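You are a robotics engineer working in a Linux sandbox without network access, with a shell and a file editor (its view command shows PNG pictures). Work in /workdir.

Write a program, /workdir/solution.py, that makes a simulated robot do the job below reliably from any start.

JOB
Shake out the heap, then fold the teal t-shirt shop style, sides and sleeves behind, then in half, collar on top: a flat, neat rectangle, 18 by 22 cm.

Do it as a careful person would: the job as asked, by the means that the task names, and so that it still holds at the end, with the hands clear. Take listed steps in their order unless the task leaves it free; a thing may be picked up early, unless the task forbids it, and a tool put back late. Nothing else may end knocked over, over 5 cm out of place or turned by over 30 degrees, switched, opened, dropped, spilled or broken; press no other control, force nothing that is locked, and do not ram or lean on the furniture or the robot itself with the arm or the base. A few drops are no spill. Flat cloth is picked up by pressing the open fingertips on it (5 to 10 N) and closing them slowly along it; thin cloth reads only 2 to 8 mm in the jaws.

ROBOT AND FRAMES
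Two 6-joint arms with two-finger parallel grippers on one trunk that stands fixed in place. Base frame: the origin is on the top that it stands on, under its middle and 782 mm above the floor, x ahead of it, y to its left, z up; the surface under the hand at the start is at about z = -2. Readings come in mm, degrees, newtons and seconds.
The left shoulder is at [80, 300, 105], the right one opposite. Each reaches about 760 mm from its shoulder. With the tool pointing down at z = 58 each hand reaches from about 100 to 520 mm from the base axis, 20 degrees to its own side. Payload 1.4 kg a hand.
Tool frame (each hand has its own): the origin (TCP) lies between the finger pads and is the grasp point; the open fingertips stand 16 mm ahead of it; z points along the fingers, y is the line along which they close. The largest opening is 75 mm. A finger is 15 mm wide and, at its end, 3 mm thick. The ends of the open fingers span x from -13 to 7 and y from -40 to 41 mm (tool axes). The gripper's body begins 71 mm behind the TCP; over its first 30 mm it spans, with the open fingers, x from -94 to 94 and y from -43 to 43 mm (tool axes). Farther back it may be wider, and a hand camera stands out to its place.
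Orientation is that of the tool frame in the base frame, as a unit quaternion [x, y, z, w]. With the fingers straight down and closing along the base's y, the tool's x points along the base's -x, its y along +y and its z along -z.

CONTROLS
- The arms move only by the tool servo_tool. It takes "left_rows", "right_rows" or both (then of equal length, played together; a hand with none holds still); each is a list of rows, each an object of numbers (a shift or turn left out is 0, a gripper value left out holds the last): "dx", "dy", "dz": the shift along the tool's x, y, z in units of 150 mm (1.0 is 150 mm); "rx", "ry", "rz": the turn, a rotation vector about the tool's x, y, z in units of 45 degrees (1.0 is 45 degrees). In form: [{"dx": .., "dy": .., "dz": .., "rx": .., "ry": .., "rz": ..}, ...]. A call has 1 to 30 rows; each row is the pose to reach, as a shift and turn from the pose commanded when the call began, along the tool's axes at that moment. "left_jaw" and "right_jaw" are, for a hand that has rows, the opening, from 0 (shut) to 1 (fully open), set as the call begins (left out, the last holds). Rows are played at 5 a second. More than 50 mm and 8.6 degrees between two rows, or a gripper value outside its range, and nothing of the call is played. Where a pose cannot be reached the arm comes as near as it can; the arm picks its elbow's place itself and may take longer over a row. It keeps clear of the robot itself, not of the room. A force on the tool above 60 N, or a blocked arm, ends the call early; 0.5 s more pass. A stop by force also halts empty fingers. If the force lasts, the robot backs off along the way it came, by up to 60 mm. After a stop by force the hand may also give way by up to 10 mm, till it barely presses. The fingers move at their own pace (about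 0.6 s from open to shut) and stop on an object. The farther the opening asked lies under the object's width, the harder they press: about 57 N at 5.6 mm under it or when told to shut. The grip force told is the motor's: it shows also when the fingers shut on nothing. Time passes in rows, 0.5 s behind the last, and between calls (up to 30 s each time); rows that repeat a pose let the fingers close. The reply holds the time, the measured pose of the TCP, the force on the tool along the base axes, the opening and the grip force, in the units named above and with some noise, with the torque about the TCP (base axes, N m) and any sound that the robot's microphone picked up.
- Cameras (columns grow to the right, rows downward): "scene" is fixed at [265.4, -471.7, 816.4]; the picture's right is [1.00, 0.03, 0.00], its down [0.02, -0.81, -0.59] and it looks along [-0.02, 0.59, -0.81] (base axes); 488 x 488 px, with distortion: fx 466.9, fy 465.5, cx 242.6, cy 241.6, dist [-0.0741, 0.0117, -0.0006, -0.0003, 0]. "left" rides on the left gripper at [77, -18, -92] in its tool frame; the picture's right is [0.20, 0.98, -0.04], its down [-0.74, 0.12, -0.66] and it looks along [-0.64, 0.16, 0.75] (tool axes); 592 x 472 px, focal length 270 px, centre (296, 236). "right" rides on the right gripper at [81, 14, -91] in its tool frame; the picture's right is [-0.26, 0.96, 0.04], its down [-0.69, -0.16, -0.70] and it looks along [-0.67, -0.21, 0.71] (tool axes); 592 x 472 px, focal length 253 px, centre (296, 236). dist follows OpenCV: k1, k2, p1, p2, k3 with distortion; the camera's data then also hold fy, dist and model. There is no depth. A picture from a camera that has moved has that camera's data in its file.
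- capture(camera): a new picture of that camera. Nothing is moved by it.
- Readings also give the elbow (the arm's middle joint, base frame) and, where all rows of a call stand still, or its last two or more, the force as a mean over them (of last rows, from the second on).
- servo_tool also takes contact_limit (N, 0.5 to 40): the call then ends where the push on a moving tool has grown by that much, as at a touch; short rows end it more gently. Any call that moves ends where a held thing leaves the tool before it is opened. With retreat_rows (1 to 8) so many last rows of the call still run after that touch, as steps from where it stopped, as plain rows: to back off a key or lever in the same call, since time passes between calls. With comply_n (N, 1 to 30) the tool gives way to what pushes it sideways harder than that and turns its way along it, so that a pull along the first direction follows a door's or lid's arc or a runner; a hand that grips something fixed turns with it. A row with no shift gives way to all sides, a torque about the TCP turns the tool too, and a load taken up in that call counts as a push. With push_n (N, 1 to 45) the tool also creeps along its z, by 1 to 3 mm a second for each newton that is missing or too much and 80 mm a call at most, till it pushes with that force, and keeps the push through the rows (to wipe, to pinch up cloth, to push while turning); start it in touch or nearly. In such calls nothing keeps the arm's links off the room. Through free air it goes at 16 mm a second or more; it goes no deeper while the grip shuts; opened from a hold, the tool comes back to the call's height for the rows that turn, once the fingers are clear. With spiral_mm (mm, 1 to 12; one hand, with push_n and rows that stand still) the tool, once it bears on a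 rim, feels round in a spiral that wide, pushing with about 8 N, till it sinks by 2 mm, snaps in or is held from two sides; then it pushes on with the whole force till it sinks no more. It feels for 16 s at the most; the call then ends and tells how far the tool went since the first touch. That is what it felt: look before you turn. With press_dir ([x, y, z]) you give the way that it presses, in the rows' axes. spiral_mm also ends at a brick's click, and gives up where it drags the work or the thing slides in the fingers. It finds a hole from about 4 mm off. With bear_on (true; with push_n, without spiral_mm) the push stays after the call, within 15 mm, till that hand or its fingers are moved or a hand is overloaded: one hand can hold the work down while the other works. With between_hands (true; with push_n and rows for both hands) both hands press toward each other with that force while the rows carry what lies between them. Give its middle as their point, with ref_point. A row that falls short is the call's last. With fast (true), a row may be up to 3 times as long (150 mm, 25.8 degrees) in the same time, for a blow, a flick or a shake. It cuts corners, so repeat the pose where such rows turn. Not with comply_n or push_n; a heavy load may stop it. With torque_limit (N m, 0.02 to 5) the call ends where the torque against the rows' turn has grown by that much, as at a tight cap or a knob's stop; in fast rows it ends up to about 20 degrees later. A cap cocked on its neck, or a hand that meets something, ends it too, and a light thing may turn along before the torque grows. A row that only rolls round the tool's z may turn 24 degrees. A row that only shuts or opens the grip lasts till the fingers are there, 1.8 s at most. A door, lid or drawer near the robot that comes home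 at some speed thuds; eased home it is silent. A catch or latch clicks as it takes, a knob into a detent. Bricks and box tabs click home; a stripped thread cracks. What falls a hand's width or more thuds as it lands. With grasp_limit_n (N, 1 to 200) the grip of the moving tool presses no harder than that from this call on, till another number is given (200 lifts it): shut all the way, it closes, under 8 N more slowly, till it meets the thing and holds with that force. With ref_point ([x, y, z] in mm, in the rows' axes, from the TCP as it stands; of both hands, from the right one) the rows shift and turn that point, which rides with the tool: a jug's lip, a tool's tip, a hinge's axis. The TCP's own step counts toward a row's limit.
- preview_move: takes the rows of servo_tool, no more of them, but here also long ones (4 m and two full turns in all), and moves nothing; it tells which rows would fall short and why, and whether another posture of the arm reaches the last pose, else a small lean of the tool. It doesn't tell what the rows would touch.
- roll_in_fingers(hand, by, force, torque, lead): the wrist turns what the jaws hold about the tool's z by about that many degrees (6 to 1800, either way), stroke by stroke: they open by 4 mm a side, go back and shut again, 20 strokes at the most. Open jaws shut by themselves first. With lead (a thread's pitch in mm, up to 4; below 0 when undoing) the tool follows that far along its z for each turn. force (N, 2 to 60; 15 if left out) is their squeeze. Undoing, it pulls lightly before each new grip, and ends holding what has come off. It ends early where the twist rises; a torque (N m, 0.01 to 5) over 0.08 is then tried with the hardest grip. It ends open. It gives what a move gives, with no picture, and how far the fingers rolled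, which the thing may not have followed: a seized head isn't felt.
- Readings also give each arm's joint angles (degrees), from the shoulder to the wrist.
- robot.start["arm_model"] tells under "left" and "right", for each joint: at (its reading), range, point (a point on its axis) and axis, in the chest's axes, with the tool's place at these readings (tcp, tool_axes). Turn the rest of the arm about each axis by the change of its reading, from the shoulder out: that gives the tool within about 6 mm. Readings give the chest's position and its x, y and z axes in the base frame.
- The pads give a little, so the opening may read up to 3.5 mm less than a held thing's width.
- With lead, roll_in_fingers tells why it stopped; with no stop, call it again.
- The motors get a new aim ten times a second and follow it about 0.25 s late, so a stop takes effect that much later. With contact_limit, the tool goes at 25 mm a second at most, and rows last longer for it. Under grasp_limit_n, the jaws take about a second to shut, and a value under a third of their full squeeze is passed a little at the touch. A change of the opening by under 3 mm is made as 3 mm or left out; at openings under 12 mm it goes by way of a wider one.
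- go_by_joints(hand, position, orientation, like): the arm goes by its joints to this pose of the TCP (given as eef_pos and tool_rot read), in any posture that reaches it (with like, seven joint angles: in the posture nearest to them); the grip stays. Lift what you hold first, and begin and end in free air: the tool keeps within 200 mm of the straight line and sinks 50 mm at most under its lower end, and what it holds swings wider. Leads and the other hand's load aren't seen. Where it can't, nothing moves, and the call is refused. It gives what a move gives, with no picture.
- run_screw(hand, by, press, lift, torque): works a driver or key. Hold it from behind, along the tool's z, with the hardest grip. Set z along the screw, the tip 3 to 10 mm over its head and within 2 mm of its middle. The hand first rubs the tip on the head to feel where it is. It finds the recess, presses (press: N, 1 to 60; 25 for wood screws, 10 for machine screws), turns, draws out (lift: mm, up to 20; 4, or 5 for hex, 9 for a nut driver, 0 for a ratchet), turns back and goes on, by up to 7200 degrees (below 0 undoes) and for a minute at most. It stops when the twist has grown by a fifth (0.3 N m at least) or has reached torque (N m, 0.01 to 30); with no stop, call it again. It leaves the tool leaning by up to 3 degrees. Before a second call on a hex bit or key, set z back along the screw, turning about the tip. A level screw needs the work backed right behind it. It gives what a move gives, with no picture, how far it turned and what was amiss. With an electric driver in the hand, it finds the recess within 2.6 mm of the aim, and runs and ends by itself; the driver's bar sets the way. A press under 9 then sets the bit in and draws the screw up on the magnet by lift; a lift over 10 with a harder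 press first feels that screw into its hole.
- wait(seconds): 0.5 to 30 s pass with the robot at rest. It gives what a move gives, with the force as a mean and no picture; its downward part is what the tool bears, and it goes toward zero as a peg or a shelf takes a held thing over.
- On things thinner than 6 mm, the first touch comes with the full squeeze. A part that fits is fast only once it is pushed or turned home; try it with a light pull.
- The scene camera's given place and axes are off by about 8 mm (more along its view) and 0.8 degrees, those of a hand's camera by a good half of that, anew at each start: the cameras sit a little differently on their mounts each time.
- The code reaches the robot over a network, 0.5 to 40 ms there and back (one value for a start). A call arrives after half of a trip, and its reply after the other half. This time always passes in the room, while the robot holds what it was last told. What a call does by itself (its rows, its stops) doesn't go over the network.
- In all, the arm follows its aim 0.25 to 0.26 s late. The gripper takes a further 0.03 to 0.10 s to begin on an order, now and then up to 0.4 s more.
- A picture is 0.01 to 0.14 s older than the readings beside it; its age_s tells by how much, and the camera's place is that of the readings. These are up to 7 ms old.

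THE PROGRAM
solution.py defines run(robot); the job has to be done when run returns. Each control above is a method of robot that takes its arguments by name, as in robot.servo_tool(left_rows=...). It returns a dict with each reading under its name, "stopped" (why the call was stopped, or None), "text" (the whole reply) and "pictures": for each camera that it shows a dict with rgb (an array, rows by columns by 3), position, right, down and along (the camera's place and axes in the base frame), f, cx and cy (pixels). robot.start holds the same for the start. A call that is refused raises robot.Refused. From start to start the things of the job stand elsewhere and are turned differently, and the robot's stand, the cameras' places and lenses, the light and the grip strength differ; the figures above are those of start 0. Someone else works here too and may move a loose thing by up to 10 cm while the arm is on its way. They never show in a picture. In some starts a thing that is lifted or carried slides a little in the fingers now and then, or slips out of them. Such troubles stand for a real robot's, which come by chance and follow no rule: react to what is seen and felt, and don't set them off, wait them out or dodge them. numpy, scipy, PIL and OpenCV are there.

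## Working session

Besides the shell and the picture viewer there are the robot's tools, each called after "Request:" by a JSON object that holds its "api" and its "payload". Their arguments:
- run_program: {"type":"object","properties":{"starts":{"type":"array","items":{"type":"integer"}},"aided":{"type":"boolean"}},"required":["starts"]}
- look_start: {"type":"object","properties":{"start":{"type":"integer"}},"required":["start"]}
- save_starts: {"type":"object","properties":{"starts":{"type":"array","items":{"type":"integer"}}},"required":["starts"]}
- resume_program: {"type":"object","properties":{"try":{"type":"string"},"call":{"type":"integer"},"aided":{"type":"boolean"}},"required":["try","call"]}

Start 0 reads:
t: 0.0
left_eef_pos: [396.9, 297.2, 133.1]
left_tool_rot: [-0.002, 1.0, -0.003, -0.001]
left_wrist_force: [0.2, 0.6, 1.1]
left_moment: [-0.01, 0.0, -0.02]
left_width: 75.1
left_grasp_force: 0.1
left_joint angles: [0.3, 24.8, 0.0, 72.4, 82.9, 89.7, 0.6]
left_elbow: [191.1, 298.9, 344.8]
right_eef_pos: [399.3, -297.7, 130.8]
right_tool_rot: [0.003, 1.0, 0.002, 0.003]
right_wrist_force: [-0.8, -0.2, 0.1]
right_moment: [-0.01, 0.0, 0.03]
right_width: 75.1
right_grasp_force: 0.1
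right_joint angles: [0.2, 24.9, 0.0, 72.8, 82.0, 89.8, 0.5]
right_elbow: [190.9, -300.1, 345.1]
chest position: [0.0, -0.0, 104.9]
chest axes: [[1.0, 0.0, 0.0], [0.0, 1.0, 0.0], [0.0, 0.0, 1.0]]
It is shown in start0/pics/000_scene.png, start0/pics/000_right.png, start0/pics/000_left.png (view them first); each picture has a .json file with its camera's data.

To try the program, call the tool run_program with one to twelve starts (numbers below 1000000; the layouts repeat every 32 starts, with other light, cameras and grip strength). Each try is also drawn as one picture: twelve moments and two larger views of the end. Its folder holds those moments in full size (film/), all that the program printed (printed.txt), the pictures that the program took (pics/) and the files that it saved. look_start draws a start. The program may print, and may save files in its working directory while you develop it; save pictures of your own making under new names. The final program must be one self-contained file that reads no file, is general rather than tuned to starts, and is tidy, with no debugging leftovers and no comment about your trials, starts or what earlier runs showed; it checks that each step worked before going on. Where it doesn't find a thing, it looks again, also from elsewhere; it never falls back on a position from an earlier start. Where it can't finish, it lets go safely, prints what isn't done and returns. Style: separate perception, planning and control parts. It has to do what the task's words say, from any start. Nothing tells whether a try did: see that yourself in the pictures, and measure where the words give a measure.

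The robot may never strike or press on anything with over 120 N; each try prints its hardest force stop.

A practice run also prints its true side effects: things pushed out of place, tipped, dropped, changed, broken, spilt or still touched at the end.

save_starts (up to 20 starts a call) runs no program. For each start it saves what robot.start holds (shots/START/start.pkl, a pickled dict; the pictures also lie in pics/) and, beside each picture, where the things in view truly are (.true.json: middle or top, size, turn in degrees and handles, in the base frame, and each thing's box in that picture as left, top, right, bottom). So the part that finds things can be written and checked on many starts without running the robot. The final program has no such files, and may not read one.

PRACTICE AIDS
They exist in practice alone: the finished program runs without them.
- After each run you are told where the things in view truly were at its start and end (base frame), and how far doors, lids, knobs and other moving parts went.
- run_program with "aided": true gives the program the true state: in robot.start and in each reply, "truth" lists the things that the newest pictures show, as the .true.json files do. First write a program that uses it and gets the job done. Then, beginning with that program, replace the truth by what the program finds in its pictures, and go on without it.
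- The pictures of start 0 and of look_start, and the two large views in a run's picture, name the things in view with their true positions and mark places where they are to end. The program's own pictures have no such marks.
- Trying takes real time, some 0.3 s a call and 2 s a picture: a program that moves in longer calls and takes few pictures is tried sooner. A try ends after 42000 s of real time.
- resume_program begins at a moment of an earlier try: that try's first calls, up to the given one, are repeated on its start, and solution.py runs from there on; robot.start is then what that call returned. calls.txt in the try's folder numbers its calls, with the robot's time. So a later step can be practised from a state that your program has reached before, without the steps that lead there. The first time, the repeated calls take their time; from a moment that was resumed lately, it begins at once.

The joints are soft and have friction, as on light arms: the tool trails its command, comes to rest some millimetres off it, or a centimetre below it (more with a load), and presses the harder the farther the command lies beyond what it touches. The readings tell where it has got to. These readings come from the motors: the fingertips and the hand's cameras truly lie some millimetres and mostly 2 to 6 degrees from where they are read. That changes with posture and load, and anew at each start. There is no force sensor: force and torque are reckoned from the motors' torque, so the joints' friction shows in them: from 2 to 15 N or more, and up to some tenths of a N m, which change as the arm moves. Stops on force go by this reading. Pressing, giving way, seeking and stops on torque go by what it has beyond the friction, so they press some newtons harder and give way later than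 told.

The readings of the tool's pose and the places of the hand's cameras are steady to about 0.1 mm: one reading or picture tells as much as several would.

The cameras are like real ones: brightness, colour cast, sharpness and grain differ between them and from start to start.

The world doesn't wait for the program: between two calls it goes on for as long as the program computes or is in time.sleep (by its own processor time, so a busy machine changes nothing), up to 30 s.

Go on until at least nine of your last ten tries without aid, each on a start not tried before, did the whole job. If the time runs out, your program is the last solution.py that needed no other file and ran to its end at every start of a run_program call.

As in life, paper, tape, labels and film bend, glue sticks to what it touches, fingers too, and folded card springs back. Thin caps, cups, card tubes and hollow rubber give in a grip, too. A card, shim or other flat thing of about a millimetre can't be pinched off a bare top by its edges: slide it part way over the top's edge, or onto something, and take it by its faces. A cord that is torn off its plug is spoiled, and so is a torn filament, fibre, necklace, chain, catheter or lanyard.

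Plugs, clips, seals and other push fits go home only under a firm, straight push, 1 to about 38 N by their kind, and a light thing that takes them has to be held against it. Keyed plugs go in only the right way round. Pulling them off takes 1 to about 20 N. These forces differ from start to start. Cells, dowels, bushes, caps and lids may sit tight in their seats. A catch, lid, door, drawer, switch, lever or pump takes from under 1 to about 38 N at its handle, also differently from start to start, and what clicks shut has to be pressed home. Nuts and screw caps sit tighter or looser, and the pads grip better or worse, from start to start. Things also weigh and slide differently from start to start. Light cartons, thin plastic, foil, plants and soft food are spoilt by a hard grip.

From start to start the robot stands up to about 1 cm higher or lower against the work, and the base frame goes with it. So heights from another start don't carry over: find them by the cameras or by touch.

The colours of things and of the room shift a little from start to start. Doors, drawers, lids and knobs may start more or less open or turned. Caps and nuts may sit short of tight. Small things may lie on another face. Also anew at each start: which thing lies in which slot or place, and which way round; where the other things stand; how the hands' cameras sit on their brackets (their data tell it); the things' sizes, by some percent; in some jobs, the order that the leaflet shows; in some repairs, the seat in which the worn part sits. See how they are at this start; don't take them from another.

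```bash
cd /workdir && ls -laR . | head -50 && cat start0/pics/*.json && nproc && free -g && python3 -c "import cv2, scipy, numpy; print(cv2.__version__, scipy.__version__, numpy.__version__)"; pip list 2>/dev/null
```

```text
.:
total 16
drwxr-xr-x  4 agent agent 4096 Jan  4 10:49 .
drwxr-xr-x 22 root  root  4096 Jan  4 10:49 ..
drwxr-xr-x  2 agent agent 4096 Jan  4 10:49 pics
drwxr-xr-x  3 agent agent 4096 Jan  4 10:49 start0

./pics:
total 8
drwxr-xr-x 2 agent agent 4096 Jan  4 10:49 .
drwxr-xr-x 4 agent agent 4096 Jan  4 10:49 ..

./start0:
total 12
drwxr-xr-x 3 agent agent 4096 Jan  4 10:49 .
drwxr-xr-x 4 agent agent 4096 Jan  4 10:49 ..
drwxr-xr-x 2 agent agent 4096 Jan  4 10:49 pics

./start0/pics:
total 1108
drwxr-xr-x 2 agent agent   4096 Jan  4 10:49 .
drwxr-xr-x 3 agent agent   4096 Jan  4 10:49 ..
-rw-r--r-- 1 agent agent    193 Jan  1  1970 000_left.json
-rw-r--r-- 1 agent agent 411446 Jan  1  1970 000_left.png
-rw-r--r-- 1 agent agent    198 Jan  1  1970 000_right.json
-rw-r--r-- 1 agent agent 363406 Jan  1  1970 000_right.png
-rw-r--r-- 1 agent agent    275 Jan  1  1970 000_scene.json
-rw-r--r-- 1 agent agent 331878 Jan  1  1970 000_scene.png
{"position": [318.7, 279.0, 225.4], "right": [-0.2047, 0.9783, 0.0333], "down": [0.7384, 0.1319, 0.6614], "along": [0.6426, 0.16, -0.7493], "f": 270.0, "cx": 296.0, "cy": 236.0, "age_s": 0.031}{"position": [318.0, -284.5, 221.5], "right": [0.2663, 0.9633, -0.0332], "down": [0.6896, -0.1664, 0.7048], "along": [0.6733, -0.2106, -0.7086], "f": 253.2, "cx": 296.0, "cy": 236.0, "age_s": 0.049}{"position": [265.4, -471.7, 816.4], "right": [0.9995, 0.0309, 0.0], "down": [0.0249, -0.8064, -0.5908], "along": [-0.0183, 0.5906, -0.8068], "f": 466.9, "cx": 242.6, "cy": 241.6, "fy": 465.5, "dist": [-0.0741, 0.0117, -0.0006, -0.0003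, 0], "model": "radial", "age_s": 0.084}2
               total        used        free      shared  buff/cache   available
Mem:               3           0           3           0           0           3
Swap:              0           0           0
4.12.0 1.16.1 2.3.5
```

View /workdir/start0/pics/000_scene.png

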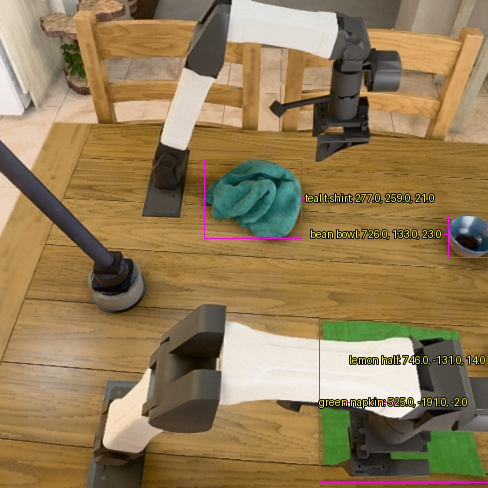

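View /workdir/start0/pics/000_right.png

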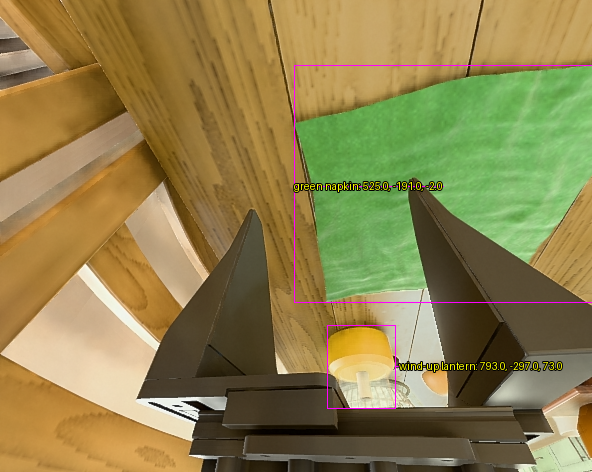

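View /workdir/start0/pics/000_left.png

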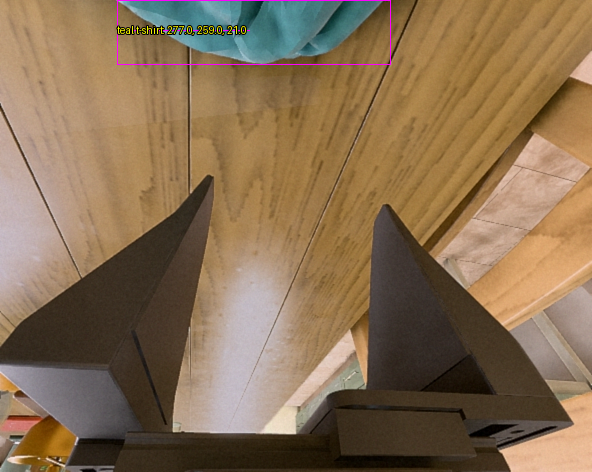

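Request:
{"api": "save_starts", "payload": {"starts": [0,1,2,3,4,5,6,7,8,9,10,11,12,13,14,15,16,17,18,19]}}

```text
shots/0: start.pkl, pics/000_scene.true.json, pics/000_right.true.json, pics/000_left.true.json
shots/1: start.pkl, pics/000_scene.true.json, pics/000_right.true.json, pics/000_left.true.json
shots/2: start.pkl, pics/000_scene.true.json, pics/000_right.true.json, pics/000_left.true.json
shots/3: start.pkl, pics/000_scene.true.json, pics/000_right.true.json, pics/000_left.true.json
shots/4: start.pkl, pics/000_scene.true.json, pics/000_right.true.json, pics/000_left.true.json
shots/5: start.pkl, pics/000_scene.true.json, pics/000_right.true.json, pics/000_left.true.json
shots/6: start.pkl, pics/000_scene.true.json, pics/000_right.true.json, pics/000_left.true.json
shots/7: start.pkl, pics/000_scene.true.json, pics/000_right.true.json, pics/000_left.true.json
shots/8: start.pkl, pics/000_scene.true.json, pics/000_right.true.json, pics/000_left.true.json
shots/9: start.pkl, pics/000_scene.true.json, pics/000_right.true.json, pics/000_left.true.json
shots/10: start.pkl, pics/000_scene.true.json, pics/000_right.true.json, pics/000_left.true.json
shots/11: start.pkl, pics/000_scene.true.json, pics/000_right.true.json, pics/000_left.true.json
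shots/12: start.pkl, pics/000_scene.true.json, pics/000_right.true.json, pics/000_left.true.json
shots/13: start.pkl, pics/000_scene.true.json, pics/000_right.true.json, pics/000_left.true.json
shots/14: start.pkl, pics/000_scene.true.json, pics/000_right.true.json, pics/000_left.true.json
shots/15: start.pkl, pics/000_scene.true.json, pics/000_right.true.json, pics/000_left.true.json
shots/16: start.pkl, pics/000_scene.true.json, pics/000_right.true.json, pics/000_left.true.json
shots/17: start.pkl, pics/000_scene.true.json, pics/000_right.true.json, pics/000_left.true.json
shots/18: start.pkl, pics/000_scene.true.json, pics/000_right.true.json, pics/000_left.true.json
shots/19: start.pkl, pics/000_scene.true.json, pics/000_right.true.json, pics/000_left.true.json
```

Request:
{"api": "look_start", "payload": {"start": 1}}

```text
t: 0.0
left_eef_pos: [399.0, 297.4, 120.6]
left_tool_rot: [-0.002, 1.0, -0.003, 0.003]
left_wrist_force: [-1.5, -0.3, -0.8]
left_moment: [0.02, -0.01, 0.0]
left_width: 74.9
left_grasp_force: 0.2
left_joint angles: [0.3, 24.5, 0.0, 75.6, 79.5, 89.7, 0.4]
left_elbow: [190.0, 299.2, 344.9]
right_eef_pos: [397.0, -297.5, 131.3]
right_tool_rot: [0.002, 1.0, 0.003, -0.002]
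right_wrist_force: [-0.8, 1.0, 0.1]
right_moment: [0.0, 0.02, 0.01]
right_width: 74.9
right_grasp_force: 0.1
right_joint angles: [0.2, 24.9, 0.0, 72.8, 82.5, 89.7, 0.4]
right_elbow: [191.0, -300.2, 345.0]
chest position: [0.1, 0.0, 105.0]
chest axes: [[1.0, 0.0, 0.0], [0.0, 1.0, 0.0], [0.0, 0.0, 1.0]]
pictures: runs/002_start1/pics/000_scene.png, runs/002_start1/pics/000_right.png, runs/002_start1/pics/000_left.png
```

Request:
{"api": "save_starts", "payload": {"starts": [20,21,22,23,24,25,26,27,28,29,30,31]}}

```text
shots/20: start.pkl, pics/000_scene.true.json, pics/000_right.true.json, pics/000_left.true.json
shots/21: start.pkl, pics/000_scene.true.json, pics/000_right.true.json, pics/000_left.true.json
shots/22: start.pkl, pics/000_scene.true.json, pics/000_right.true.json, pics/000_left.true.json
shots/23: start.pkl, pics/000_scene.true.json, pics/000_right.true.json, pics/000_left.true.json
shots/24: start.pkl, pics/000_scene.true.json, pics/000_right.true.json, pics/000_left.true.json
shots/25: start.pkl, pics/000_scene.true.json, pics/000_right.true.json, pics/000_left.true.json
shots/26: start.pkl, pics/000_scene.true.json, pics/000_right.true.json, pics/000_left.true.json
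shots/27: start.pkl, pics/000_scene.true.json, pics/000_right.true.json, pics/000_left.true.json
shots/28: start.pkl, pics/000_scene.true.json, pics/000_right.true.json, pics/000_left.true.json
shots/29: start.pkl, pics/000_scene.true.json, pics/000_right.true.json, pics/000_left.true.json
shots/30: start.pkl, pics/000_scene.true.json, pics/000_right.true.json, pics/000_left.true.json
shots/31: start.pkl, pics/000_scene.true.json, pics/000_right.true.json, pics/000_left.true.json
```

```bash
cd /workdir && ls shots/0 shots/0/pics; cat shots/0/pics/*.true.json; python3 -c "
import pickle
s=pickle.load(open('shots/0/start.pkl','rb'))
for k,v in s.items():
    if k!='pictures': print(k, v)
    else:
        for c,p in v.items(): print(c, {a:(b if a!='rgb' else b.shape) for a,b in p.items()})
"; python3 -V; python3 -c "help('modules')" 2>/dev/null | tail -80; which gcc g++ cc clang rustc
```

```text
shots/0:
pics
start.pkl

shots/0/pics:
000_left.json
000_left.png
000_left.true.json
000_right.json
000_right.png
000_right.true.json
000_scene.json
000_scene.png
000_scene.true.json
{"time_s": 0.0, "things": [{"name": "teal t-shirt", "centre": [277.0, 259.0, 21.0], "corners": [[155.0, 229.0, 9.0], [328.0, 139.0, 7.0], [367.0, 290.0, 3.0], [238.0, 342.0, 11.0]], "top_z": 72.0, "own_corners": [[252.0, 240.0, -1.0], [235.0, 181.0, -1.0], [240.0, 177.0, 15.0], [284.0, 305.0, -1.0]], "lies_open": 0.23, "neck": [174.0, 226.0, 2.0], "box": [117, 0, 390, 64]}, {"name": "green napkin", "centre": [525.0, -191.0, -2.0], "corners": [[404.0, -56.0, -2.0], [392.0, -316.0, -2.0], [655.0, -331.0, -2.0], [666.0, -71.0, -2.0]], "top_z": -1.0, "own_corners": [[655.0, -331.0, -2.0], [666.0, -71.0, -2.0], [404.0, -56.0, -2.0], [392.0, -316.0, -2.0]], "lies_open": 1.0}, {"name": "bean bowl", "centre":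 [726.0, 133.0, 23.0], "size": [100.0, 95.0, 51.0], "yaw": 103.0, "tilt": 0, "foot_top_z": [-2.0, 49.0]}, {"name": "wind-up lantern", "centre": [793.0, -297.0, 73.0], "size": [110.0, 110.0, 150.0], "yaw": 144.0, "tilt": 0, "foot_top_z": [-2.0, 148.0]}, {"name": "lemon half", "centre": [746.0, -131.0, 14.0], "size": [65.0, 65.0, 32.0], "yaw": 91.0, "tilt": 0, "foot_top_z": [-2.0, 30.0]}]}{"time_s": 0.0, "things": [{"name": "teal t-shirt", "centre": [277.0, 259.0, 21.0], "corners": [[155.0, 229.0, 9.0], [328.0, 139.0, 7.0], [367.0, 290.0, 3.0], [238.0, 342.0, 11.0]], "top_z": 72.0, "own_corners": [[252.0, 240.0, -1.0], [235.0, 181.0, -1.0], [240.0, 177.0, 15.0], [284.0, 305.0, -1.0]], "lies_open": 0.23, "neck": [174.0, 226.0, 2.0]}, {"name": "green napkin", "centre": [525.0, -191.0, -2.0], "corners": [[404.0, -56.0, -2.0], [392.0, -316.0, -2.0], [655.0, -331.0, -2.0], [666.0, -71.0, -2.0]], "top_z": -1.0, "own_corners": [[655.0, -331.0, -2.0], [666.0, -71.0, -2.0], [404.0, -56.0, -2.0], [392.0, -316.0, -2.0]], "lies_open": 1.0, "box": [294, 65, 592, 302]}, {"name": "bean bowl", "centre": [726.0, 133.0, 23.0], "size": [100.0, 95.0, 51.0], "yaw": 103.0, "tilt": 0, "foot_top_z": [-2.0, 49.0]}, {"name": "wind-up lantern", "centre": [793.0, -297.0, 73.0], "size": [110.0, 110.0, 150.0], "yaw": 144.0, "tilt": 0, "foot_top_z": [-2.0, 148.0], "box": [327, 325, 395, 408]}, {"name": "lemon half", "centre": [746.0, -131.0, 14.0], "size": [65.0, 65.0, 32.0], "yaw": 91.0, "tilt": 0, "foot_top_z": [-2.0, 30.0]}]}{"time_s": 0.0, "things": [{"name": "teal t-shirt", "centre": [277.0, 259.0, 21.0], "corners": [[155.0, 229.0, 9.0], [328.0, 139.0, 7.0], [367.0, 290.0, 3.0], [238.0, 342.0, 11.0]], "top_z": 72.0, "own_corners": [[252.0, 240.0, -1.0], [235.0, 181.0, -1.0], [240.0, 177.0, 15.0], [284.0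, 305.0, -1.0]], "lies_open": 0.23, "neck": [174.0, 226.0, 2.0], "box": [204, 159, 301, 238]}, {"name": "green napkin", "centre": [525.0, -191.0, -2.0], "corners": [[404.0, -56.0, -2.0], [392.0, -316.0, -2.0], [655.0, -331.0, -2.0], [666.0, -71.0, -2.0]], "top_z": -1.0, "own_corners": [[655.0, -331.0, -2.0], [666.0, -71.0, -2.0], [404.0, -56.0, -2.0], [392.0, -316.0, -2.0]], "lies_open": 1.0, "box": [319, 319, 490, 482]}, {"name": "bean bowl", "centre": [726.0, 133.0, 23.0], "size": [100.0, 95.0, 51.0], "yaw": 103.0, "tilt": 0, "foot_top_z": [-2.0, 49.0], "box": [448, 215, 496, 257]}, {"name": "wind-up lantern", "centre": [793.0, -297.0, 73.0], "size": [110.0, 110.0, 150.0], "yaw": 144.0, "tilt": 0, "foot_top_z": [-2.0, 148.0]}, {"name": "lemon half", "centre": [746.0, -131.0, 14.0], "size": [65.0, 65.0, 32.0], "yaw": 91.0, "tilt": 0, "foot_top_z": [-2.0, 30.0], "box": [489, 348, 495, 371]}]}stopped None
text t: 0.0
left_eef_pos: [396.9, 297.2, 133.1]
left_tool_rot: [-0.002, 1.0, -0.003, -0.001]
left_wrist_force: [0.2, 0.6, 1.1]
left_moment: [-0.01, 0.0, -0.02]
left_width: 75.1
left_grasp_force: 0.1
left_joint angles: [0.3, 24.8, 0.0, 72.4, 82.9, 89.7, 0.6]
left_elbow: [191.1, 298.9, 344.8]
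right_eef_pos: [399.3, -297.7, 130.8]
right_tool_rot: [0.003, 1.0, 0.002, 0.003]
right_wrist_force: [-0.8, -0.2, 0.1]
right_moment: [-0.01, 0.0, 0.03]
right_width: 75.1
right_grasp_force: 0.1
right_joint angles: [0.2, 24.9, 0.0, 72.8, 82.0, 89.8, 0.5]
right_elbow: [190.9, -300.1, 345.1]
chest position: [0.0, -0.0, 104.9]
chest axes: [[1.0, 0.0, 0.0], [0.0, 1.0, 0.0], [0.0, 0.0, 1.0]]
t 0.0
left_eef_pos [396.9, 297.2, 133.1]
left_tool_rot [-0.002, 1.0, -0.003, -0.001]
left_wrist_force [0.2, 0.6, 1.1]
left_moment [-0.01, 0.0, -0.02]
left_width 75.1
left_grasp_force 0.1
left_joint angles [0.3, 24.8, 0.0, 72.4, 82.9, 89.7, 0.6]
left_elbow [191.1, 298.9, 344.8]
right_eef_pos [399.3, -297.7, 130.8]
right_tool_rot [0.003, 1.0, 0.002, 0.003]
right_wrist_force [-0.8, -0.2, 0.1]
right_moment [-0.01, 0.0, 0.03]
right_width 75.1
right_grasp_force 0.1
right_joint angles [0.2, 24.9, 0.0, 72.8, 82.0, 89.8, 0.5]
right_elbow [190.9, -300.1, 345.1]
chest position [0.0, -0.0, 104.9]
chest axes [[1.0, 0.0, 0.0], [0.0, 1.0, 0.0], [0.0, 0.0, 1.0]]
scene {'position': array([ 265.4, -471.7,  816.4]), 'right': array([0.9995, 0.0309, 0.    ]), 'down': array([ 0.0249, -0.8064, -0.5908]), 'along': array([-0.0183,  0.5906, -0.8068]), 'f': 466.9, 'cx': 242.6, 'cy': 241.6, 'fy': 465.5, 'dist': array([-0.0741,  0.0117, -0.0006, -0.0003,  0.    ]), 'model': 'radial', 'age_s': 0.084, 'rgb': (488, 488, 3)}
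right {'position': array([ 318. , -284.5,  221.5]), 'right': array([ 0.2663,  0.9633, -0.0332]), 'down': array([ 0.6896, -0.1664,  0.7048]), 'along': array([ 0.6733, -0.2106, -0.7086]), 'f': 253.2, 'cx': 296.0, 'cy': 236.0, 'age_s': 0.049, 'rgb': (472, 592, 3)}
left {'position': array([318.7, 279. , 225.4]), 'right': array([-0.2047,  0.9783,  0.0333]), 'down': array([0.7384, 0.1319, 0.6614]), 'along': array([ 0.6426,  0.16  , -0.7493]), 'f': 270.0, 'cx': 296.0, 'cy': 236.0, 'age_s': 0.031, 'rgb': (472, 592, 3)}
arm_model {'left': {'at': [0.28, 24.8, 0.0, 72.4, 82.92, 89.73, 0.57], 'range': [[-148.0, 173.0], [-88.0, 118.0], [0.0, 0.0], [2.0, 175.0], [-88.0, 88.0], [2.0, 178.0], [-118.0, 118.0]], 'point': [[60.0, 300.0, -40.9], [80.0, 299.9, 0.0], [80.0, 299.9, 0.0], [190.7, 299.3, 239.7], [441.3, 298.1, 268.5], [480.7, 298.0, 194.4], [441.1, 298.0, 159.2]], 'axis': [[0.0, 0.0, -1.0], [0.0049, 1.0, 0.0], [0.0, 0.0, 0.0], [0.0049, 1.0, 0.0], [0.0049, 1.0, 0.0], [1.0, -0.0049, -0.0021], [0.0021, 0.0047, 1.0]], 'slides': [False, False, False, False, False, False, False], 'tcp': [396.8, 297.1, 28.3], 'tool_axes': [[-1.0, -0.0051, 0.0022], [-0.0051, 1.0, -0.0047], [-0.0021, -0.0047, -1.0]]}, 'right': {'at': [0.21, 24.87, 0.0, 72.77, 82.03, 89.77, 0.51], 'range': [[-148.0, 173.0], [-88.0, 118.0], [0.0, 0.0], [2.0, 175.0], [-88.0, 88.0], [2.0, 178.0], [-118.0, 118.0]], 'point': [[60.0, -300.0, -40.9], [80.0, -299.9, 0.0], [80.0, -299.9, 0.0], [191.0, -299.5, 239.5], [441.8, -298.6, 266.4], [481.8, -298.5, 192.7], [442.5, -298.5, 157.1]], 'axis': [[0.0, 0.0, 1.0], [-0.0036, 1.0, 0.0], [0.0, 0.0, 0.0], [-0.0036, 1.0, 0.0], [-0.0036, 1.0, 0.0], [-1.0, -0.0036, -0.0057], [0.0057, 0.004, -1.0]], 'slides': [False, False, False, False, False, False, False], 'tcp': [399.2, -297.7, 25.9],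 'tool_axes': [[-1.0, 0.0053, -0.0057], [0.0053, 1.0, 0.004], [0.0057, 0.004, -1.0]]}}
Python 3.13.15
__future__          _string             fileinput           resource
__hello__           _strptime           fnmatch             rlcompleter
__phello__          _struct             fractions           robot_link
_abc                _suggestions        fsspec              runpy
_aix_support        _symtable           ftplib              sched
_android_support    _sysconfig          functools           scipy
_apple_support      _sysconfigdata__linux_x86_64-linux-gnu gc                  secrets
_ast                _testbuffer         genericpath         select
_asyncio            _testcapi           getopt              selectors
_bisect             _testclinic         getpass             shelve
_blake2             _testclinic_limited gettext             shlex
_bz2                _testexternalinspection glfw                shutil
_codecs             _testimportmultiple glob                signal
_codecs_cn          _testinternalcapi   graphlib            site
_codecs_hk          _testlimitedcapi    grp                 smtplib
_codecs_iso2022     _testmultiphase     gzip                socket
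_codecs_jp          _testsinglephase    hashlib             socketserver
_codecs_kr          _thread             heapq               sqlite3
_codecs_tw          _threading_local    hmac                sre_compile
_collections        _tokenize           html                sre_constants
_collections_abc    _tracemalloc        http                sre_parse
_colorize           _typing             idlelib             ssl
_compat_pickle      _uuid               imaplib             stat
_compression        _warnings           importlib           statistics
_contextvars        _weakref            importlib_resources string
_csv                _weakrefset         inspect             stringprep
_ctypes             _xxtestfuzz         io                  struct
_ctypes_test        _zoneinfo           ipaddress           subprocess
_curses             abc                 itertools           symtable
_curses_panel       absl                json                sys
_datetime           antigravity         keyword             sysconfig
_dbm                argparse            linecache           syslog
_decimal            array               locale              tabnanny
_elementtree        ast                 logging             tarfile
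_functools          asyncio             lzma                tempfile
_gdbm               atexit              mailbox             termios
_hashlib            base64              marshal             test
_heapq              bdb                 math                textwrap
_imp                binascii            mimetypes           this
_interpchannels     bisect              mmap                threading
_interpqueues       builtins            modulefinder        time
_interpreters       bz2                 mujoco              timeit
_io                 cProfile            multiprocessing     tkinter
_ios_support        calendar            netrc               token
_json               cmath               ntpath              tokenize
_locale             cmd                 nturl2path          tomllib
_lsprof             code                numbers             trace
_lzma               codecs              numpy               traceback
_markupbase         codeop              opcode              tracemalloc
_md5                collections         operator            tty
_multibytecodec     colorsys            optparse            turtle
_multiprocessing    compileall          os                  turtledemo
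_opcode             concurrent          pathlib             types
_opcode_metadata    configparser        pdb                 typing
_operator           contextlib          pickle              typing_extensions
_osx_support        contextvars         pickletools         unicodedata
_pickle             copy                pkgutil             unittest
_posixshmem         copyreg             platform            urllib
_posixsubprocess    csv                 plistlib            uuid
_py_abc             ctypes              poplib              venv
_pydatetime         curses              posix               warnings
_pydecimal          cv2                 posixpath           wave
_pyio               dataclasses         pprint              weakref
_pylong             datetime            profile             webbrowser
_pyrepl             dbm                 pstats              wsgiref
_queue              decimal             pty                 xml
_random             difflib             pwd                 xmlrpc
_sha1               dis                 py_compile          xxlimited
_sha2               doctest             pyclbr              xxlimited_35
_sha3               email               pydoc               xxsubtype
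_signal             encodings           pydoc_data          zipapp
_sitebuiltins       ensurepip           pyexpat             zipfile
_socket             enum                queue               zipimport
_sqlite3            errno               quopri              zipp
_sre                etils               random              zlib
_ssl                faulthandler        re                  zoneinfo

Enter any module name to get more help.  Or, type "modules spam" to search
for modules whose name or summary contain the string "spam".
which: no gcc in (/usr/local/sbin:/usr/local/bin:/usr/sbin:/usr/bin:/sbin:/bin)
which: no g++ in (/usr/local/sbin:/usr/local/bin:/usr/sbin:/usr/bin:/sbin:/bin)
which: no cc in (/usr/local/sbin:/usr/local/bin:/usr/sbin:/usr/bin:/sbin:/bin)
which: no clang in (/usr/local/sbin:/usr/local/bin:/usr/sbin:/usr/bin:/sbin:/bin)
which: no rustc in (/usr/local/sbin:/usr/local/bin:/usr/sbin:/usr/bin:/sbin:/bin)
```

```bash
cd /workdir && mkdir -p dev view && cat > dev/sheet.py <<'E'
import pickle, numpy as np, cv2, json
for part in range(4):
    ims=[]
    for i in range(part*8,part*8+8):
        s=pickle.load(open(f'shots/{i}/start.pkl','rb'))
        im=s['pictures']['scene']['rgb'][:,:,::-1].copy()
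        im=cv2.resize(im,(488,488)) if im.shape[:2]!=(488,488) else im
        cv2.putText(im,str(i),(5,25),0,1,(0,0,255),2)
        ims.append(im)
        p=s['pictures']['scene']
        print(i,p['rgb'].shape,p['position'],p['along'],p['f'], s['pictures']['left']['rgb'].shape)
        t=json.load(open(f'shots/{i}/pics/000_scene.true.json'))
        for th in t['things']:
            print('    ',th['name'],th['centre'],th.get('size',''),th.get('lies_open',''), th.get('corners','') if 'shirt' not in th['name'] else th['top_z'])
    cv2.imwrite(f'view/sheet{part}.png',np.vstack([np.hstack(ims[:4]),np.hstack(ims[4:])]))
E
python3 dev/sheet.py
```

```text
0 (488, 488, 3) [ 265.4 -471.7  816.4] [-0.0183  0.5906 -0.8068] 466.9 (472, 592, 3)
     teal t-shirt [277.0, 259.0, 21.0]  0.23 72.0
     green napkin [525.0, -191.0, -2.0]  1.0 [[404.0, -56.0, -2.0], [392.0, -316.0, -2.0], [655.0, -331.0, -2.0], [666.0, -71.0, -2.0]]
     bean bowl [726.0, 133.0, 23.0] [100.0, 95.0, 51.0]  
     wind-up lantern [793.0, -297.0, 73.0] [110.0, 110.0, 150.0]  
     lemon half [746.0, -131.0, 14.0] [65.0, 65.0, 32.0]  
1 (488, 488, 3) [ 262.2 -580.7  705.6] [ 0.0242  0.7366 -0.6759] 493.9 (472, 592, 3)
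     teal t-shirt [324.0, 247.0, 24.0]  0.23 98.0
     green napkin [570.0, -225.0, -3.0]  1.0 [[453.0, -86.0, -3.0], [433.0, -346.0, -3.0], [695.0, -370.0, -3.0], [715.0, -111.0, -3.0]]
     lantern switch [726.0, -332.0, 28.0]   
     wind-up lantern [759.0, -394.0, 71.0] [110.0, 110.0, 150.0]  
     bean bowl [761.0, 119.0, 22.0] [100.0, 95.0, 51.0]  
     lemon half [791.0, -159.0, 12.0] [65.0, 65.0, 32.0]  
2 (488, 488, 3) [  7.  408.6 853. ] [ 0.4496 -0.3323 -0.8291] 586.6 (472, 592, 3)
     teal t-shirt [396.0, 361.0, 18.0]  0.26 76.0
     green napkin [628.0, -136.0, -6.0]  1.0 [[496.0, -11.0, -6.0], [505.0, -271.0, -6.0], [768.0, -265.0, -6.0], [759.0, -5.0, -6.0]]
     bean bowl [799.0, 189.0, 19.0] [100.0, 95.0, 51.0]  
3 (488, 488, 3) [-190.8  164.8  761.5] [ 0.6981 -0.1757 -0.6941] 581.5 (472, 592, 3)
     teal t-shirt [401.0, 243.0, 26.0]  0.2 95.0
     green napkin [671.0, -177.0, -1.0]  1.0 [[544.0, -48.0, -1.0], [545.0, -309.0, 0.0], [808.0, -311.0, -1.0], [807.0, -51.0, 0.0]]
4 (488, 488, 3) [-73.5 518.8 725.2] [ 0.5248 -0.4578 -0.7177] 635.2 (472, 592, 3)
     teal t-shirt [359.0, 353.0, 28.0]  0.19 102.0
     green napkin [644.0, -104.0, -2.0]  1.0 [[505.0, 13.0, -2.0], [531.0, -246.0, -1.0], [793.0, -224.0, -2.0], [767.0, 35.0, -1.0]]
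     bean bowl [722.0, 194.0, 23.0] [100.0, 95.0, 51.0]  
5 (488, 488, 3) [1127.7 -458.7  771.2] [-0.7418  0.4178 -0.5245] 641.5 (472, 592, 3)
     teal t-shirt [330.0, 296.0, 19.0]  0.24 69.0
     green napkin [538.0, -225.0, -3.0]  1.0 [[429.0, -81.0, -3.0], [395.0, -339.0, -3.0], [656.0, -376.0, -3.0], [689.0, -118.0, -3.0]]
     lemon half [762.0, -173.0, 12.0] [65.0, 65.0, 32.0]  
     bean bowl [715.0, 52.0, 22.0] [100.0, 95.0, 51.0]  
     wind-up lantern [788.0, -437.0, 71.0] [110.0, 110.0, 150.0]  
     lantern switch [806.0, -369.0, 28.0]   
6 (488, 488, 3) [255.8 556.5 772.8] [-0.0386 -0.5226 -0.8517] 628.9 (472, 592, 3)
     teal t-shirt [214.0, 314.0, 20.0]  0.24 91.0
     green napkin [523.0, -138.0, -6.0]  1.0 [[388.0, -17.0, -6.0], [405.0, -277.0, -6.0], [668.0, -263.0, -6.0], [651.0, -4.0, -6.0]]
     bean bowl [649.0, 182.0, 19.0] [100.0, 95.0, 51.0]  
     lantern switch [767.0, -152.0, 26.0]   
     lemon half [741.0, -49.0, 10.0] [65.0, 65.0, 32.0]  
     wind-up lantern [823.0, -194.0, 69.0] [110.0, 110.0, 150.0]  
7 (488, 488, 3) [-371.   765.3  817. ] [ 0.5912 -0.5372 -0.6016] 635.2 (472, 592, 3)
     teal t-shirt [313.0, 367.0, 21.0]  0.24 75.0
     green napkin [588.0, -117.0, -1.0]  1.0 [[450.0, 0.0, -1.0], [474.0, -259.0, -1.0], [736.0, -239.0, -1.0], [712.0, 21.0, -1.0]]
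     bean bowl [716.0, 269.0, 24.0] [100.0, 95.0, 51.0]  
8 (488, 488, 3) [ 220.6 -556.2  727. ] [ 0.1296  0.7148 -0.6872] 497.9 (472, 592, 3)
     teal t-shirt [385.0, 277.0, 22.0]  0.23 64.0
     green napkin [593.0, -224.0, -1.0]  1.0 [[475.0, -86.0, -1.0], [457.0, -346.0, -1.0], [719.0, -368.0, -1.0], [737.0, -108.0, -1.0]]
     lantern switch [796.0, -279.0, 30.0]   
     wind-up lantern [809.0, -348.0, 73.0] [110.0, 110.0, 150.0]  
     bean bowl [736.0, 49.0, 24.0] [100.0, 95.0, 51.0]  
9 (488, 488, 3) [-322.9  150.8  680.6] [ 0.7927 -0.1497 -0.591 ] 601.2 (472, 592, 3)
     teal t-shirt [332.0, 241.0, 27.0]  0.2 92.0
     green napkin [476.0, -303.0, -4.0]  1.0 [[364.0, -160.0, -4.0], [334.0, -418.0, -4.0], [594.0, -453.0, -4.0], [625.0, -194.0, -4.0]]
     lemon half [709.0, -255.0, 11.0] [65.0, 65.0, 32.0]  
     lantern crank [730.0, -475.0, 181.0]   
     bean bowl [682.0, 70.0, 21.0] [100.0, 95.0, 51.0]  
     lantern switch [768.0, -407.0, 27.0]   
     wind-up lantern [765.0, -477.0, 70.0] [110.0, 110.0, 150.0]  
10 (488, 488, 3) [-93.7 747.6 975.4] [ 0.3685 -0.5831 -0.724 ] 622.6 (472, 592, 3)
     teal t-shirt [325.0, 268.0, 28.0]  0.19 98.0
     green napkin [490.0, -224.0, 0.0]  1.0 [[375.0, -83.0, 0.0], [350.0, -342.0, 0.0], [612.0, -371.0, 0.0], [637.0, -112.0, 0.0]]
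     lantern crank [676.0, -331.0, 186.0]   
     wind-up lantern [712.0, -329.0, 74.0] [110.0, 110.0, 150.0]  
     lantern switch [709.0, -259.0, 31.0]   
     bean bowl [666.0, 114.0, 25.0] [100.0, 95.0, 51.0]  
     lemon half [709.0, -154.0, 15.0] [65.0, 65.0, 32.0]  
11 (488, 488, 3) [-106.9  481.7  745.8] [ 0.5421 -0.4155 -0.7304] 625.6 (472, 592, 3)
     teal t-shirt [344.0, 350.0, 25.0]  0.2 81.0
     green napkin [586.0, -187.0, -5.0]  1.0 [[462.0, -55.0, -5.0], [456.0, -315.0, -5.0], [719.0, -324.0, -5.0], [725.0, -64.0, -5.0]]
     bean bowl [710.0, 191.0, 20.0] [100.0, 95.0, 51.0]  
     lantern crank [798.0, -237.0, 180.0]   
     wind-up lantern [828.0, -256.0, 69.0] [110.0, 110.0, 150.0]  
12 (488, 488, 3) [308.1 654.3 640.5] [-0.0797 -0.7341 -0.6743] 635.2 (472, 592, 3)
     teal t-shirt [309.0, 220.0, 25.0]  0.2 86.0
     green napkin [542.0, -290.0, -3.0]  1.0 [[425.0, -151.0, -3.0], [404.0, -410.0, -3.0], [666.0, -434.0, -3.0], [687.0, -175.0, -3.0]]
     lemon half [773.0, -217.0, 13.0] [65.0, 65.0, 32.0]  
     wind-up lantern [786.0, -384.0, 71.0] [110.0, 110.0, 150.0]  
     bean bowl [704.0, 41.0, 22.0] [100.0, 95.0, 51.0]  
     near right chair [580.0, 223.0, -257.0] [434.0, 498.0, 1054.0]  
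13 (488, 488, 3) [1039.4  441.8  995.6] [-0.638  -0.1919 -0.7457] 628.9 (472, 592, 3)
     teal t-shirt [444.0, 301.0, 18.0]  0.22 89.0
     green napkin [673.0, -181.0, -9.0]  1.0 [[545.0, -52.0, -9.0], [547.0, -312.0, -9.0], [810.0, -315.0, -9.0], [808.0, -54.0, -9.0]]
14 (488, 488, 3) [118.6 584.9 754.3] [ 0.244  -0.5886 -0.7707] 641.5 (472, 592, 3)
     teal t-shirt [335.0, 335.0, 28.0]  0.21 85.0
     green napkin [621.0, -149.0, 0.0]  1.0 [[493.0, -21.0, 0.0], [494.0, -281.0, 0.0], [757.0, -284.0, 0.0], [756.0, -23.0, 0.0]]
     bean bowl [775.0, 125.0, 25.0] [100.0, 95.0, 51.0]  
15 (488, 488, 3) [ 333.6 -559.9  717.9] [-0.0541  0.7124 -0.6997] 471.3 (472, 592, 3)
     teal t-shirt [376.0, 271.0, 25.0]  0.2 72.0
     green napkin [566.0, -237.0, -1.0]  1.0 [[455.0, -93.0, -1.0], [424.0, -352.0, 0.0], [684.0, -387.0, -1.0], [716.0, -129.0, 0.0]]
     wind-up lantern [765.0, -391.0, 74.0] [110.0, 110.0, 150.0]  
     lantern switch [770.0, -320.0, 31.0]   
16 (488, 488, 3) [-193.5  531.  1091.1] [ 0.4704 -0.3778 -0.7975] 635.2 (472, 592, 3)
     teal t-shirt [391.0, 320.0, 18.0]  0.22 76.0
     green napkin [634.0, -139.0, -7.0]  1.0 [[499.0, -18.0, -7.0], [516.0, -278.0, -6.0], [778.0, -265.0, -7.0], [762.0, -5.0, -6.0]]
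     bean bowl [743.0, 243.0, 19.0] [100.0, 95.0, 51.0]  
17 (488, 488, 3) [ 84.3 843.3 940.1] [ 0.1642 -0.6719 -0.7222] 628.9 (472, 592, 3)
     teal t-shirt [259.0, 299.0, 20.0]  0.2 91.0
     green napkin [474.0, -249.0, -7.0]  1.0 [[354.0, -113.0, -7.0], [340.0, -372.0, -7.0], [603.0, -390.0, -7.0], [617.0, -130.0, -7.0]]
     bean bowl [644.0, 130.0, 18.0] [100.0, 95.0, 51.0]  
     lemon half [693.0, -180.0, 8.0] [65.0, 65.0, 32.0]  
     lantern crank [746.0, -423.0, 178.0]   
     lantern switch [788.0, -356.0, 24.0]   
     wind-up lantern [781.0, -426.0, 67.0] [110.0, 110.0, 150.0]  
     near right chair [500.0, 264.0, -261.0] [434.0, 498.0, 1054.0]  
18 (488, 488, 3) [ 48.  850.6 903.7] [ 0.2165 -0.687  -0.6936] 635.2 (472, 592, 3)
     teal t-shirt [296.0, 287.0, 23.0]  0.2 82.0
     green napkin [559.0, -227.0, -5.0]  1.0 [[431.0, -98.0, -5.0], [433.0, -358.0, -5.0], [696.0, -361.0, -5.0], [694.0, -100.0, -5.0]]
     lantern crank [751.0, -315.0, 181.0]   
     wind-up lantern [772.0, -344.0, 70.0] [110.0, 110.0, 150.0]  
     bean bowl [760.0, 115.0, 20.0] [100.0, 95.0, 51.0]  
     lemon half [786.0, -149.0, 11.0] [65.0, 65.0, 32.0]  
     lantern switch [829.0, -303.0, 27.0]   
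19 (488, 488, 3) [ 944.6 -659.6  818.9] [-0.5407  0.6068 -0.5826] 622.6 (472, 592, 3)
     teal t-shirt [424.0, 221.0, 21.0]  0.24 90.0
     green napkin [665.0, -201.0, -6.0]  1.0 [[539.0, -70.0, -6.0], [535.0, -330.0, -6.0], [798.0, -338.0, -6.0], [802.0, -78.0, -6.0]]
20 (488, 488, 3) [763.6  -4.5 791.4] [-0.6852  0.183  -0.705 ] 654.4 (472, 592, 3)
     teal t-shirt [268.0, 221.0, 24.0]  0.25 76.0
     green napkin [495.0, -265.0, 0.0]  1.0 [[377.0, -127.0, 0.0], [359.0, -387.0, 0.0], [621.0, -408.0, 0.0], [639.0, -148.0, 0.0]]
     lemon half [730.0, -199.0, 16.0] [65.0, 65.0, 32.0]  
     wind-up lantern [782.0, -369.0, 75.0] [110.0, 110.0, 150.0]  
     lantern switch [796.0, -300.0, 32.0]   
     bean bowl [681.0, -3.0, 25.0] [100.0, 95.0, 51.0]  
     near right chair [527.0, 248.0, -253.0] [434.0, 498.0, 1054.0]  
21 (488, 488, 3) [196.5 803.  989.2] [ 0.0598 -0.6458 -0.7612] 641.5 (472, 592, 3)
     teal t-shirt [293.0, 287.0, 22.0]  0.25 89.0
     green napkin [536.0, -242.0, -4.0]  1.0 [[414.0, -108.0, -4.0], [404.0, -368.0, -4.0], [666.0, -382.0, -4.0], [677.0, -122.0, -4.0]]
     lantern switch [708.0, -373.0, 28.0]   
     lantern crank [721.0, -451.0, 182.0]   
     wind-up lantern [750.0, -430.0, 71.0] [110.0, 110.0, 150.0]  
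     bean bowl [676.0, 35.0, 21.0] [100.0, 95.0, 51.0]  
     lemon half [772.0, -169.0, 12.0] [65.0, 65.0, 32.0]  
22 (488, 488, 3) [ 930.4 -160.4  583.6] [-0.7968  0.4055 -0.448 ] 635.2 (472, 592, 3)
     teal t-shirt [315.0, 276.0, 18.0]  0.21 72.0
     green napkin [562.0, -178.0, -8.0]  1.0 [[429.0, -56.0, -8.0], [442.0, -315.0, -7.0], [705.0, -306.0, -8.0], [692.0, -46.0, -7.0]]
     lantern switch [788.0, -274.0, 24.0]   
     wind-up lantern [816.0, -338.0, 67.0] [110.0, 110.0, 150.0]  
     lemon half [771.0, -93.0, 8.0] [65.0, 65.0, 32.0]  
     near right chair [534.0, 335.0, -261.0] [434.0, 498.0, 1054.0]  
23 (488, 488, 3) [-281.8  630.   956.3] [ 0.5446 -0.4743 -0.6917] 654.4 (472, 592, 3)
     teal t-shirt [415.0, 295.0, 30.0]  0.17 119.0
     green napkin [655.0, -149.0, -5.0]  1.0 [[530.0, -19.0, -5.0], [526.0, -279.0, -5.0], [789.0, -286.0, -5.0], [793.0, -26.0, -5.0]]
24 (488, 488, 3) [105.1 941.3 818.3] [ 0.1631 -0.7602 -0.6289] 647.9 (472, 592, 3)
     teal t-shirt [314.0, 300.0, 27.0]  0.2 106.0
     green napkin [521.0, -211.0, -3.0]  1.0 [[407.0, -71.0, -3.0], [382.0, -329.0, -3.0], [643.0, -359.0, -3.0], [668.0, -100.0, -3.0]]
     lemon half [753.0, -161.0, 12.0] [65.0, 65.0, 32.0]  
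     lantern crank [802.0, -334.0, 183.0]   
     bean bowl [744.0, 93.0, 22.0] [100.0, 95.0, 51.0]  
     wind-up lantern [834.0, -350.0, 71.0] [110.0, 110.0, 150.0]  
     near right chair [568.0, 300.0, -257.0] [434.0, 498.0, 1054.0]  
25 (488, 488, 3) [194.6 703.  651.6] [ 0.0919 -0.7147 -0.6934] 629.8 (472, 592, 3)
     teal t-shirt [279.0, 362.0, 25.0]  0.23 101.0
     green napkin [600.0, -128.0, -1.0]  1.0 [[466.0, -7.0, -1.0], [480.0, -266.0, -1.0], [743.0, -255.0, -1.0], [729.0, 5.0, -1.0]]
     bean bowl [777.0, 175.0, 24.0] [100.0, 95.0, 51.0]  
26 (488, 488, 3) [ 196.8 -452.5  816.9] [ 0.1494  0.5903 -0.7932] 473.8 (472, 592, 3)
     teal t-shirt [376.0, 244.0, 32.0]  0.18 91.0
     green napkin [567.0, -270.0, 0.0]  1.0 [[457.0, -126.0, 0.0], [424.0, -385.0, 0.0], [685.0, -421.0, 0.0], [717.0, -162.0, 0.0]]
     lemon half [787.0, -214.0, 16.0] [65.0, 65.0, 32.0]  
     lantern switch [799.0, -397.0, 32.0]   
     wind-up lantern [797.0, -467.0, 75.0] [110.0, 110.0, 150.0]  
27 (488, 488, 3) [ 571.4 -384.8  795.6] [-0.3857  0.6641 -0.6404] 616.5 (472, 592, 3)
     teal t-shirt [326.0, 278.0, 19.0]  0.23 88.0
     green napkin [521.0, -209.0, -8.0]  1.0 [[412.0, -64.0, -8.0], [378.0, -322.0, -8.0], [638.0, -360.0, -8.0], [672.0, -102.0, -8.0]]
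     lantern switch [715.0, -366.0, 23.0]   
     lantern crank [704.0, -444.0, 177.0]   
     wind-up lantern [738.0, -432.0, 66.0] [110.0, 110.0, 150.0]  
     bean bowl [733.0, 117.0, 17.0] [100.0, 95.0, 51.0]  
28 (488, 488, 3) [ 57.2 610.8 710.9] [ 0.389  -0.5767 -0.7183] 641.5 (472, 592, 3)
     teal t-shirt [373.0, 352.0, 21.0]  0.22 78.0
     green napkin [622.0, -170.0, -7.0]  1.0 [[496.0, -40.0, -7.0], [494.0, -300.0, -7.0], [757.0, -305.0, -7.0], [759.0, -45.0, -7.0]]
     lantern crank [819.0, -247.0, 179.0]   
     bean bowl [805.0, 144.0, 18.0] [100.0, 95.0, 51.0]  
     wind-up lantern [841.0, -275.0, 67.0] [110.0, 110.0, 150.0]  
29 (488, 488, 3) [-759.    48.4  734.8] [ 0.8544 -0.0338 -0.5185] 622.6 (472, 592, 3)
     teal t-shirt [232.0, 264.0, 23.0]  0.21 114.0
     green napkin [552.0, -209.0, -6.0]  1.0 [[420.0, -85.0, -6.0], [429.0, -344.0, -6.0], [692.0, -339.0, -6.0], [683.0, -78.0, -6.0]]
     bean bowl [659.0, 169.0, 19.0] [100.0, 95.0, 51.0]  
     lemon half [754.0, -116.0, 10.0] [65.0, 65.0, 32.0]  
     lantern switch [809.0, -294.0, 25.0]   
     lantern crank [819.0, -372.0, 180.0]   
30 (488, 488, 3) [ 168.4 -502.3  767.3] [ 0.1691  0.645  -0.7453] 534.4 (472, 592, 3)
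     teal t-shirt [342.0, 221.0, 18.0]  0.23 69.0
     green napkin [515.0, -274.0, -9.0]  1.0 [[399.0, -135.0, -9.0], [377.0, -394.0, -8.0], [639.0, -420.0, -9.0], [661.0, -160.0, -8.0]]
     lemon half [735.0, -207.0, 7.0] [65.0, 65.0, 32.0]  
     bean bowl [689.0, 86.0, 16.0] [100.0, 95.0, 51.0]  
     wind-up lantern [768.0, -371.0, 66.0] [110.0, 110.0, 150.0]  
     lantern switch [789.0, -305.0, 23.0]   
31 (488, 488, 3) [ 210.6 -486.4  828.4] [ 0.054   0.5971 -0.8004] 497.6 (472, 592, 3)
     teal t-shirt [285.0, 204.0, 31.0]  0.18 119.0
     green napkin [564.0, -195.0, -3.0]  1.0 [[434.0, -69.0, -3.0], [440.0, -329.0, -3.0], [703.0, -326.0, -3.0], [697.0, -66.0, -3.0]]
     bean bowl [744.0, 180.0, 22.0] [100.0, 95.0, 51.0]  
     lemon half [772.0, -101.0, 13.0] [65.0, 65.0, 32.0]  
```

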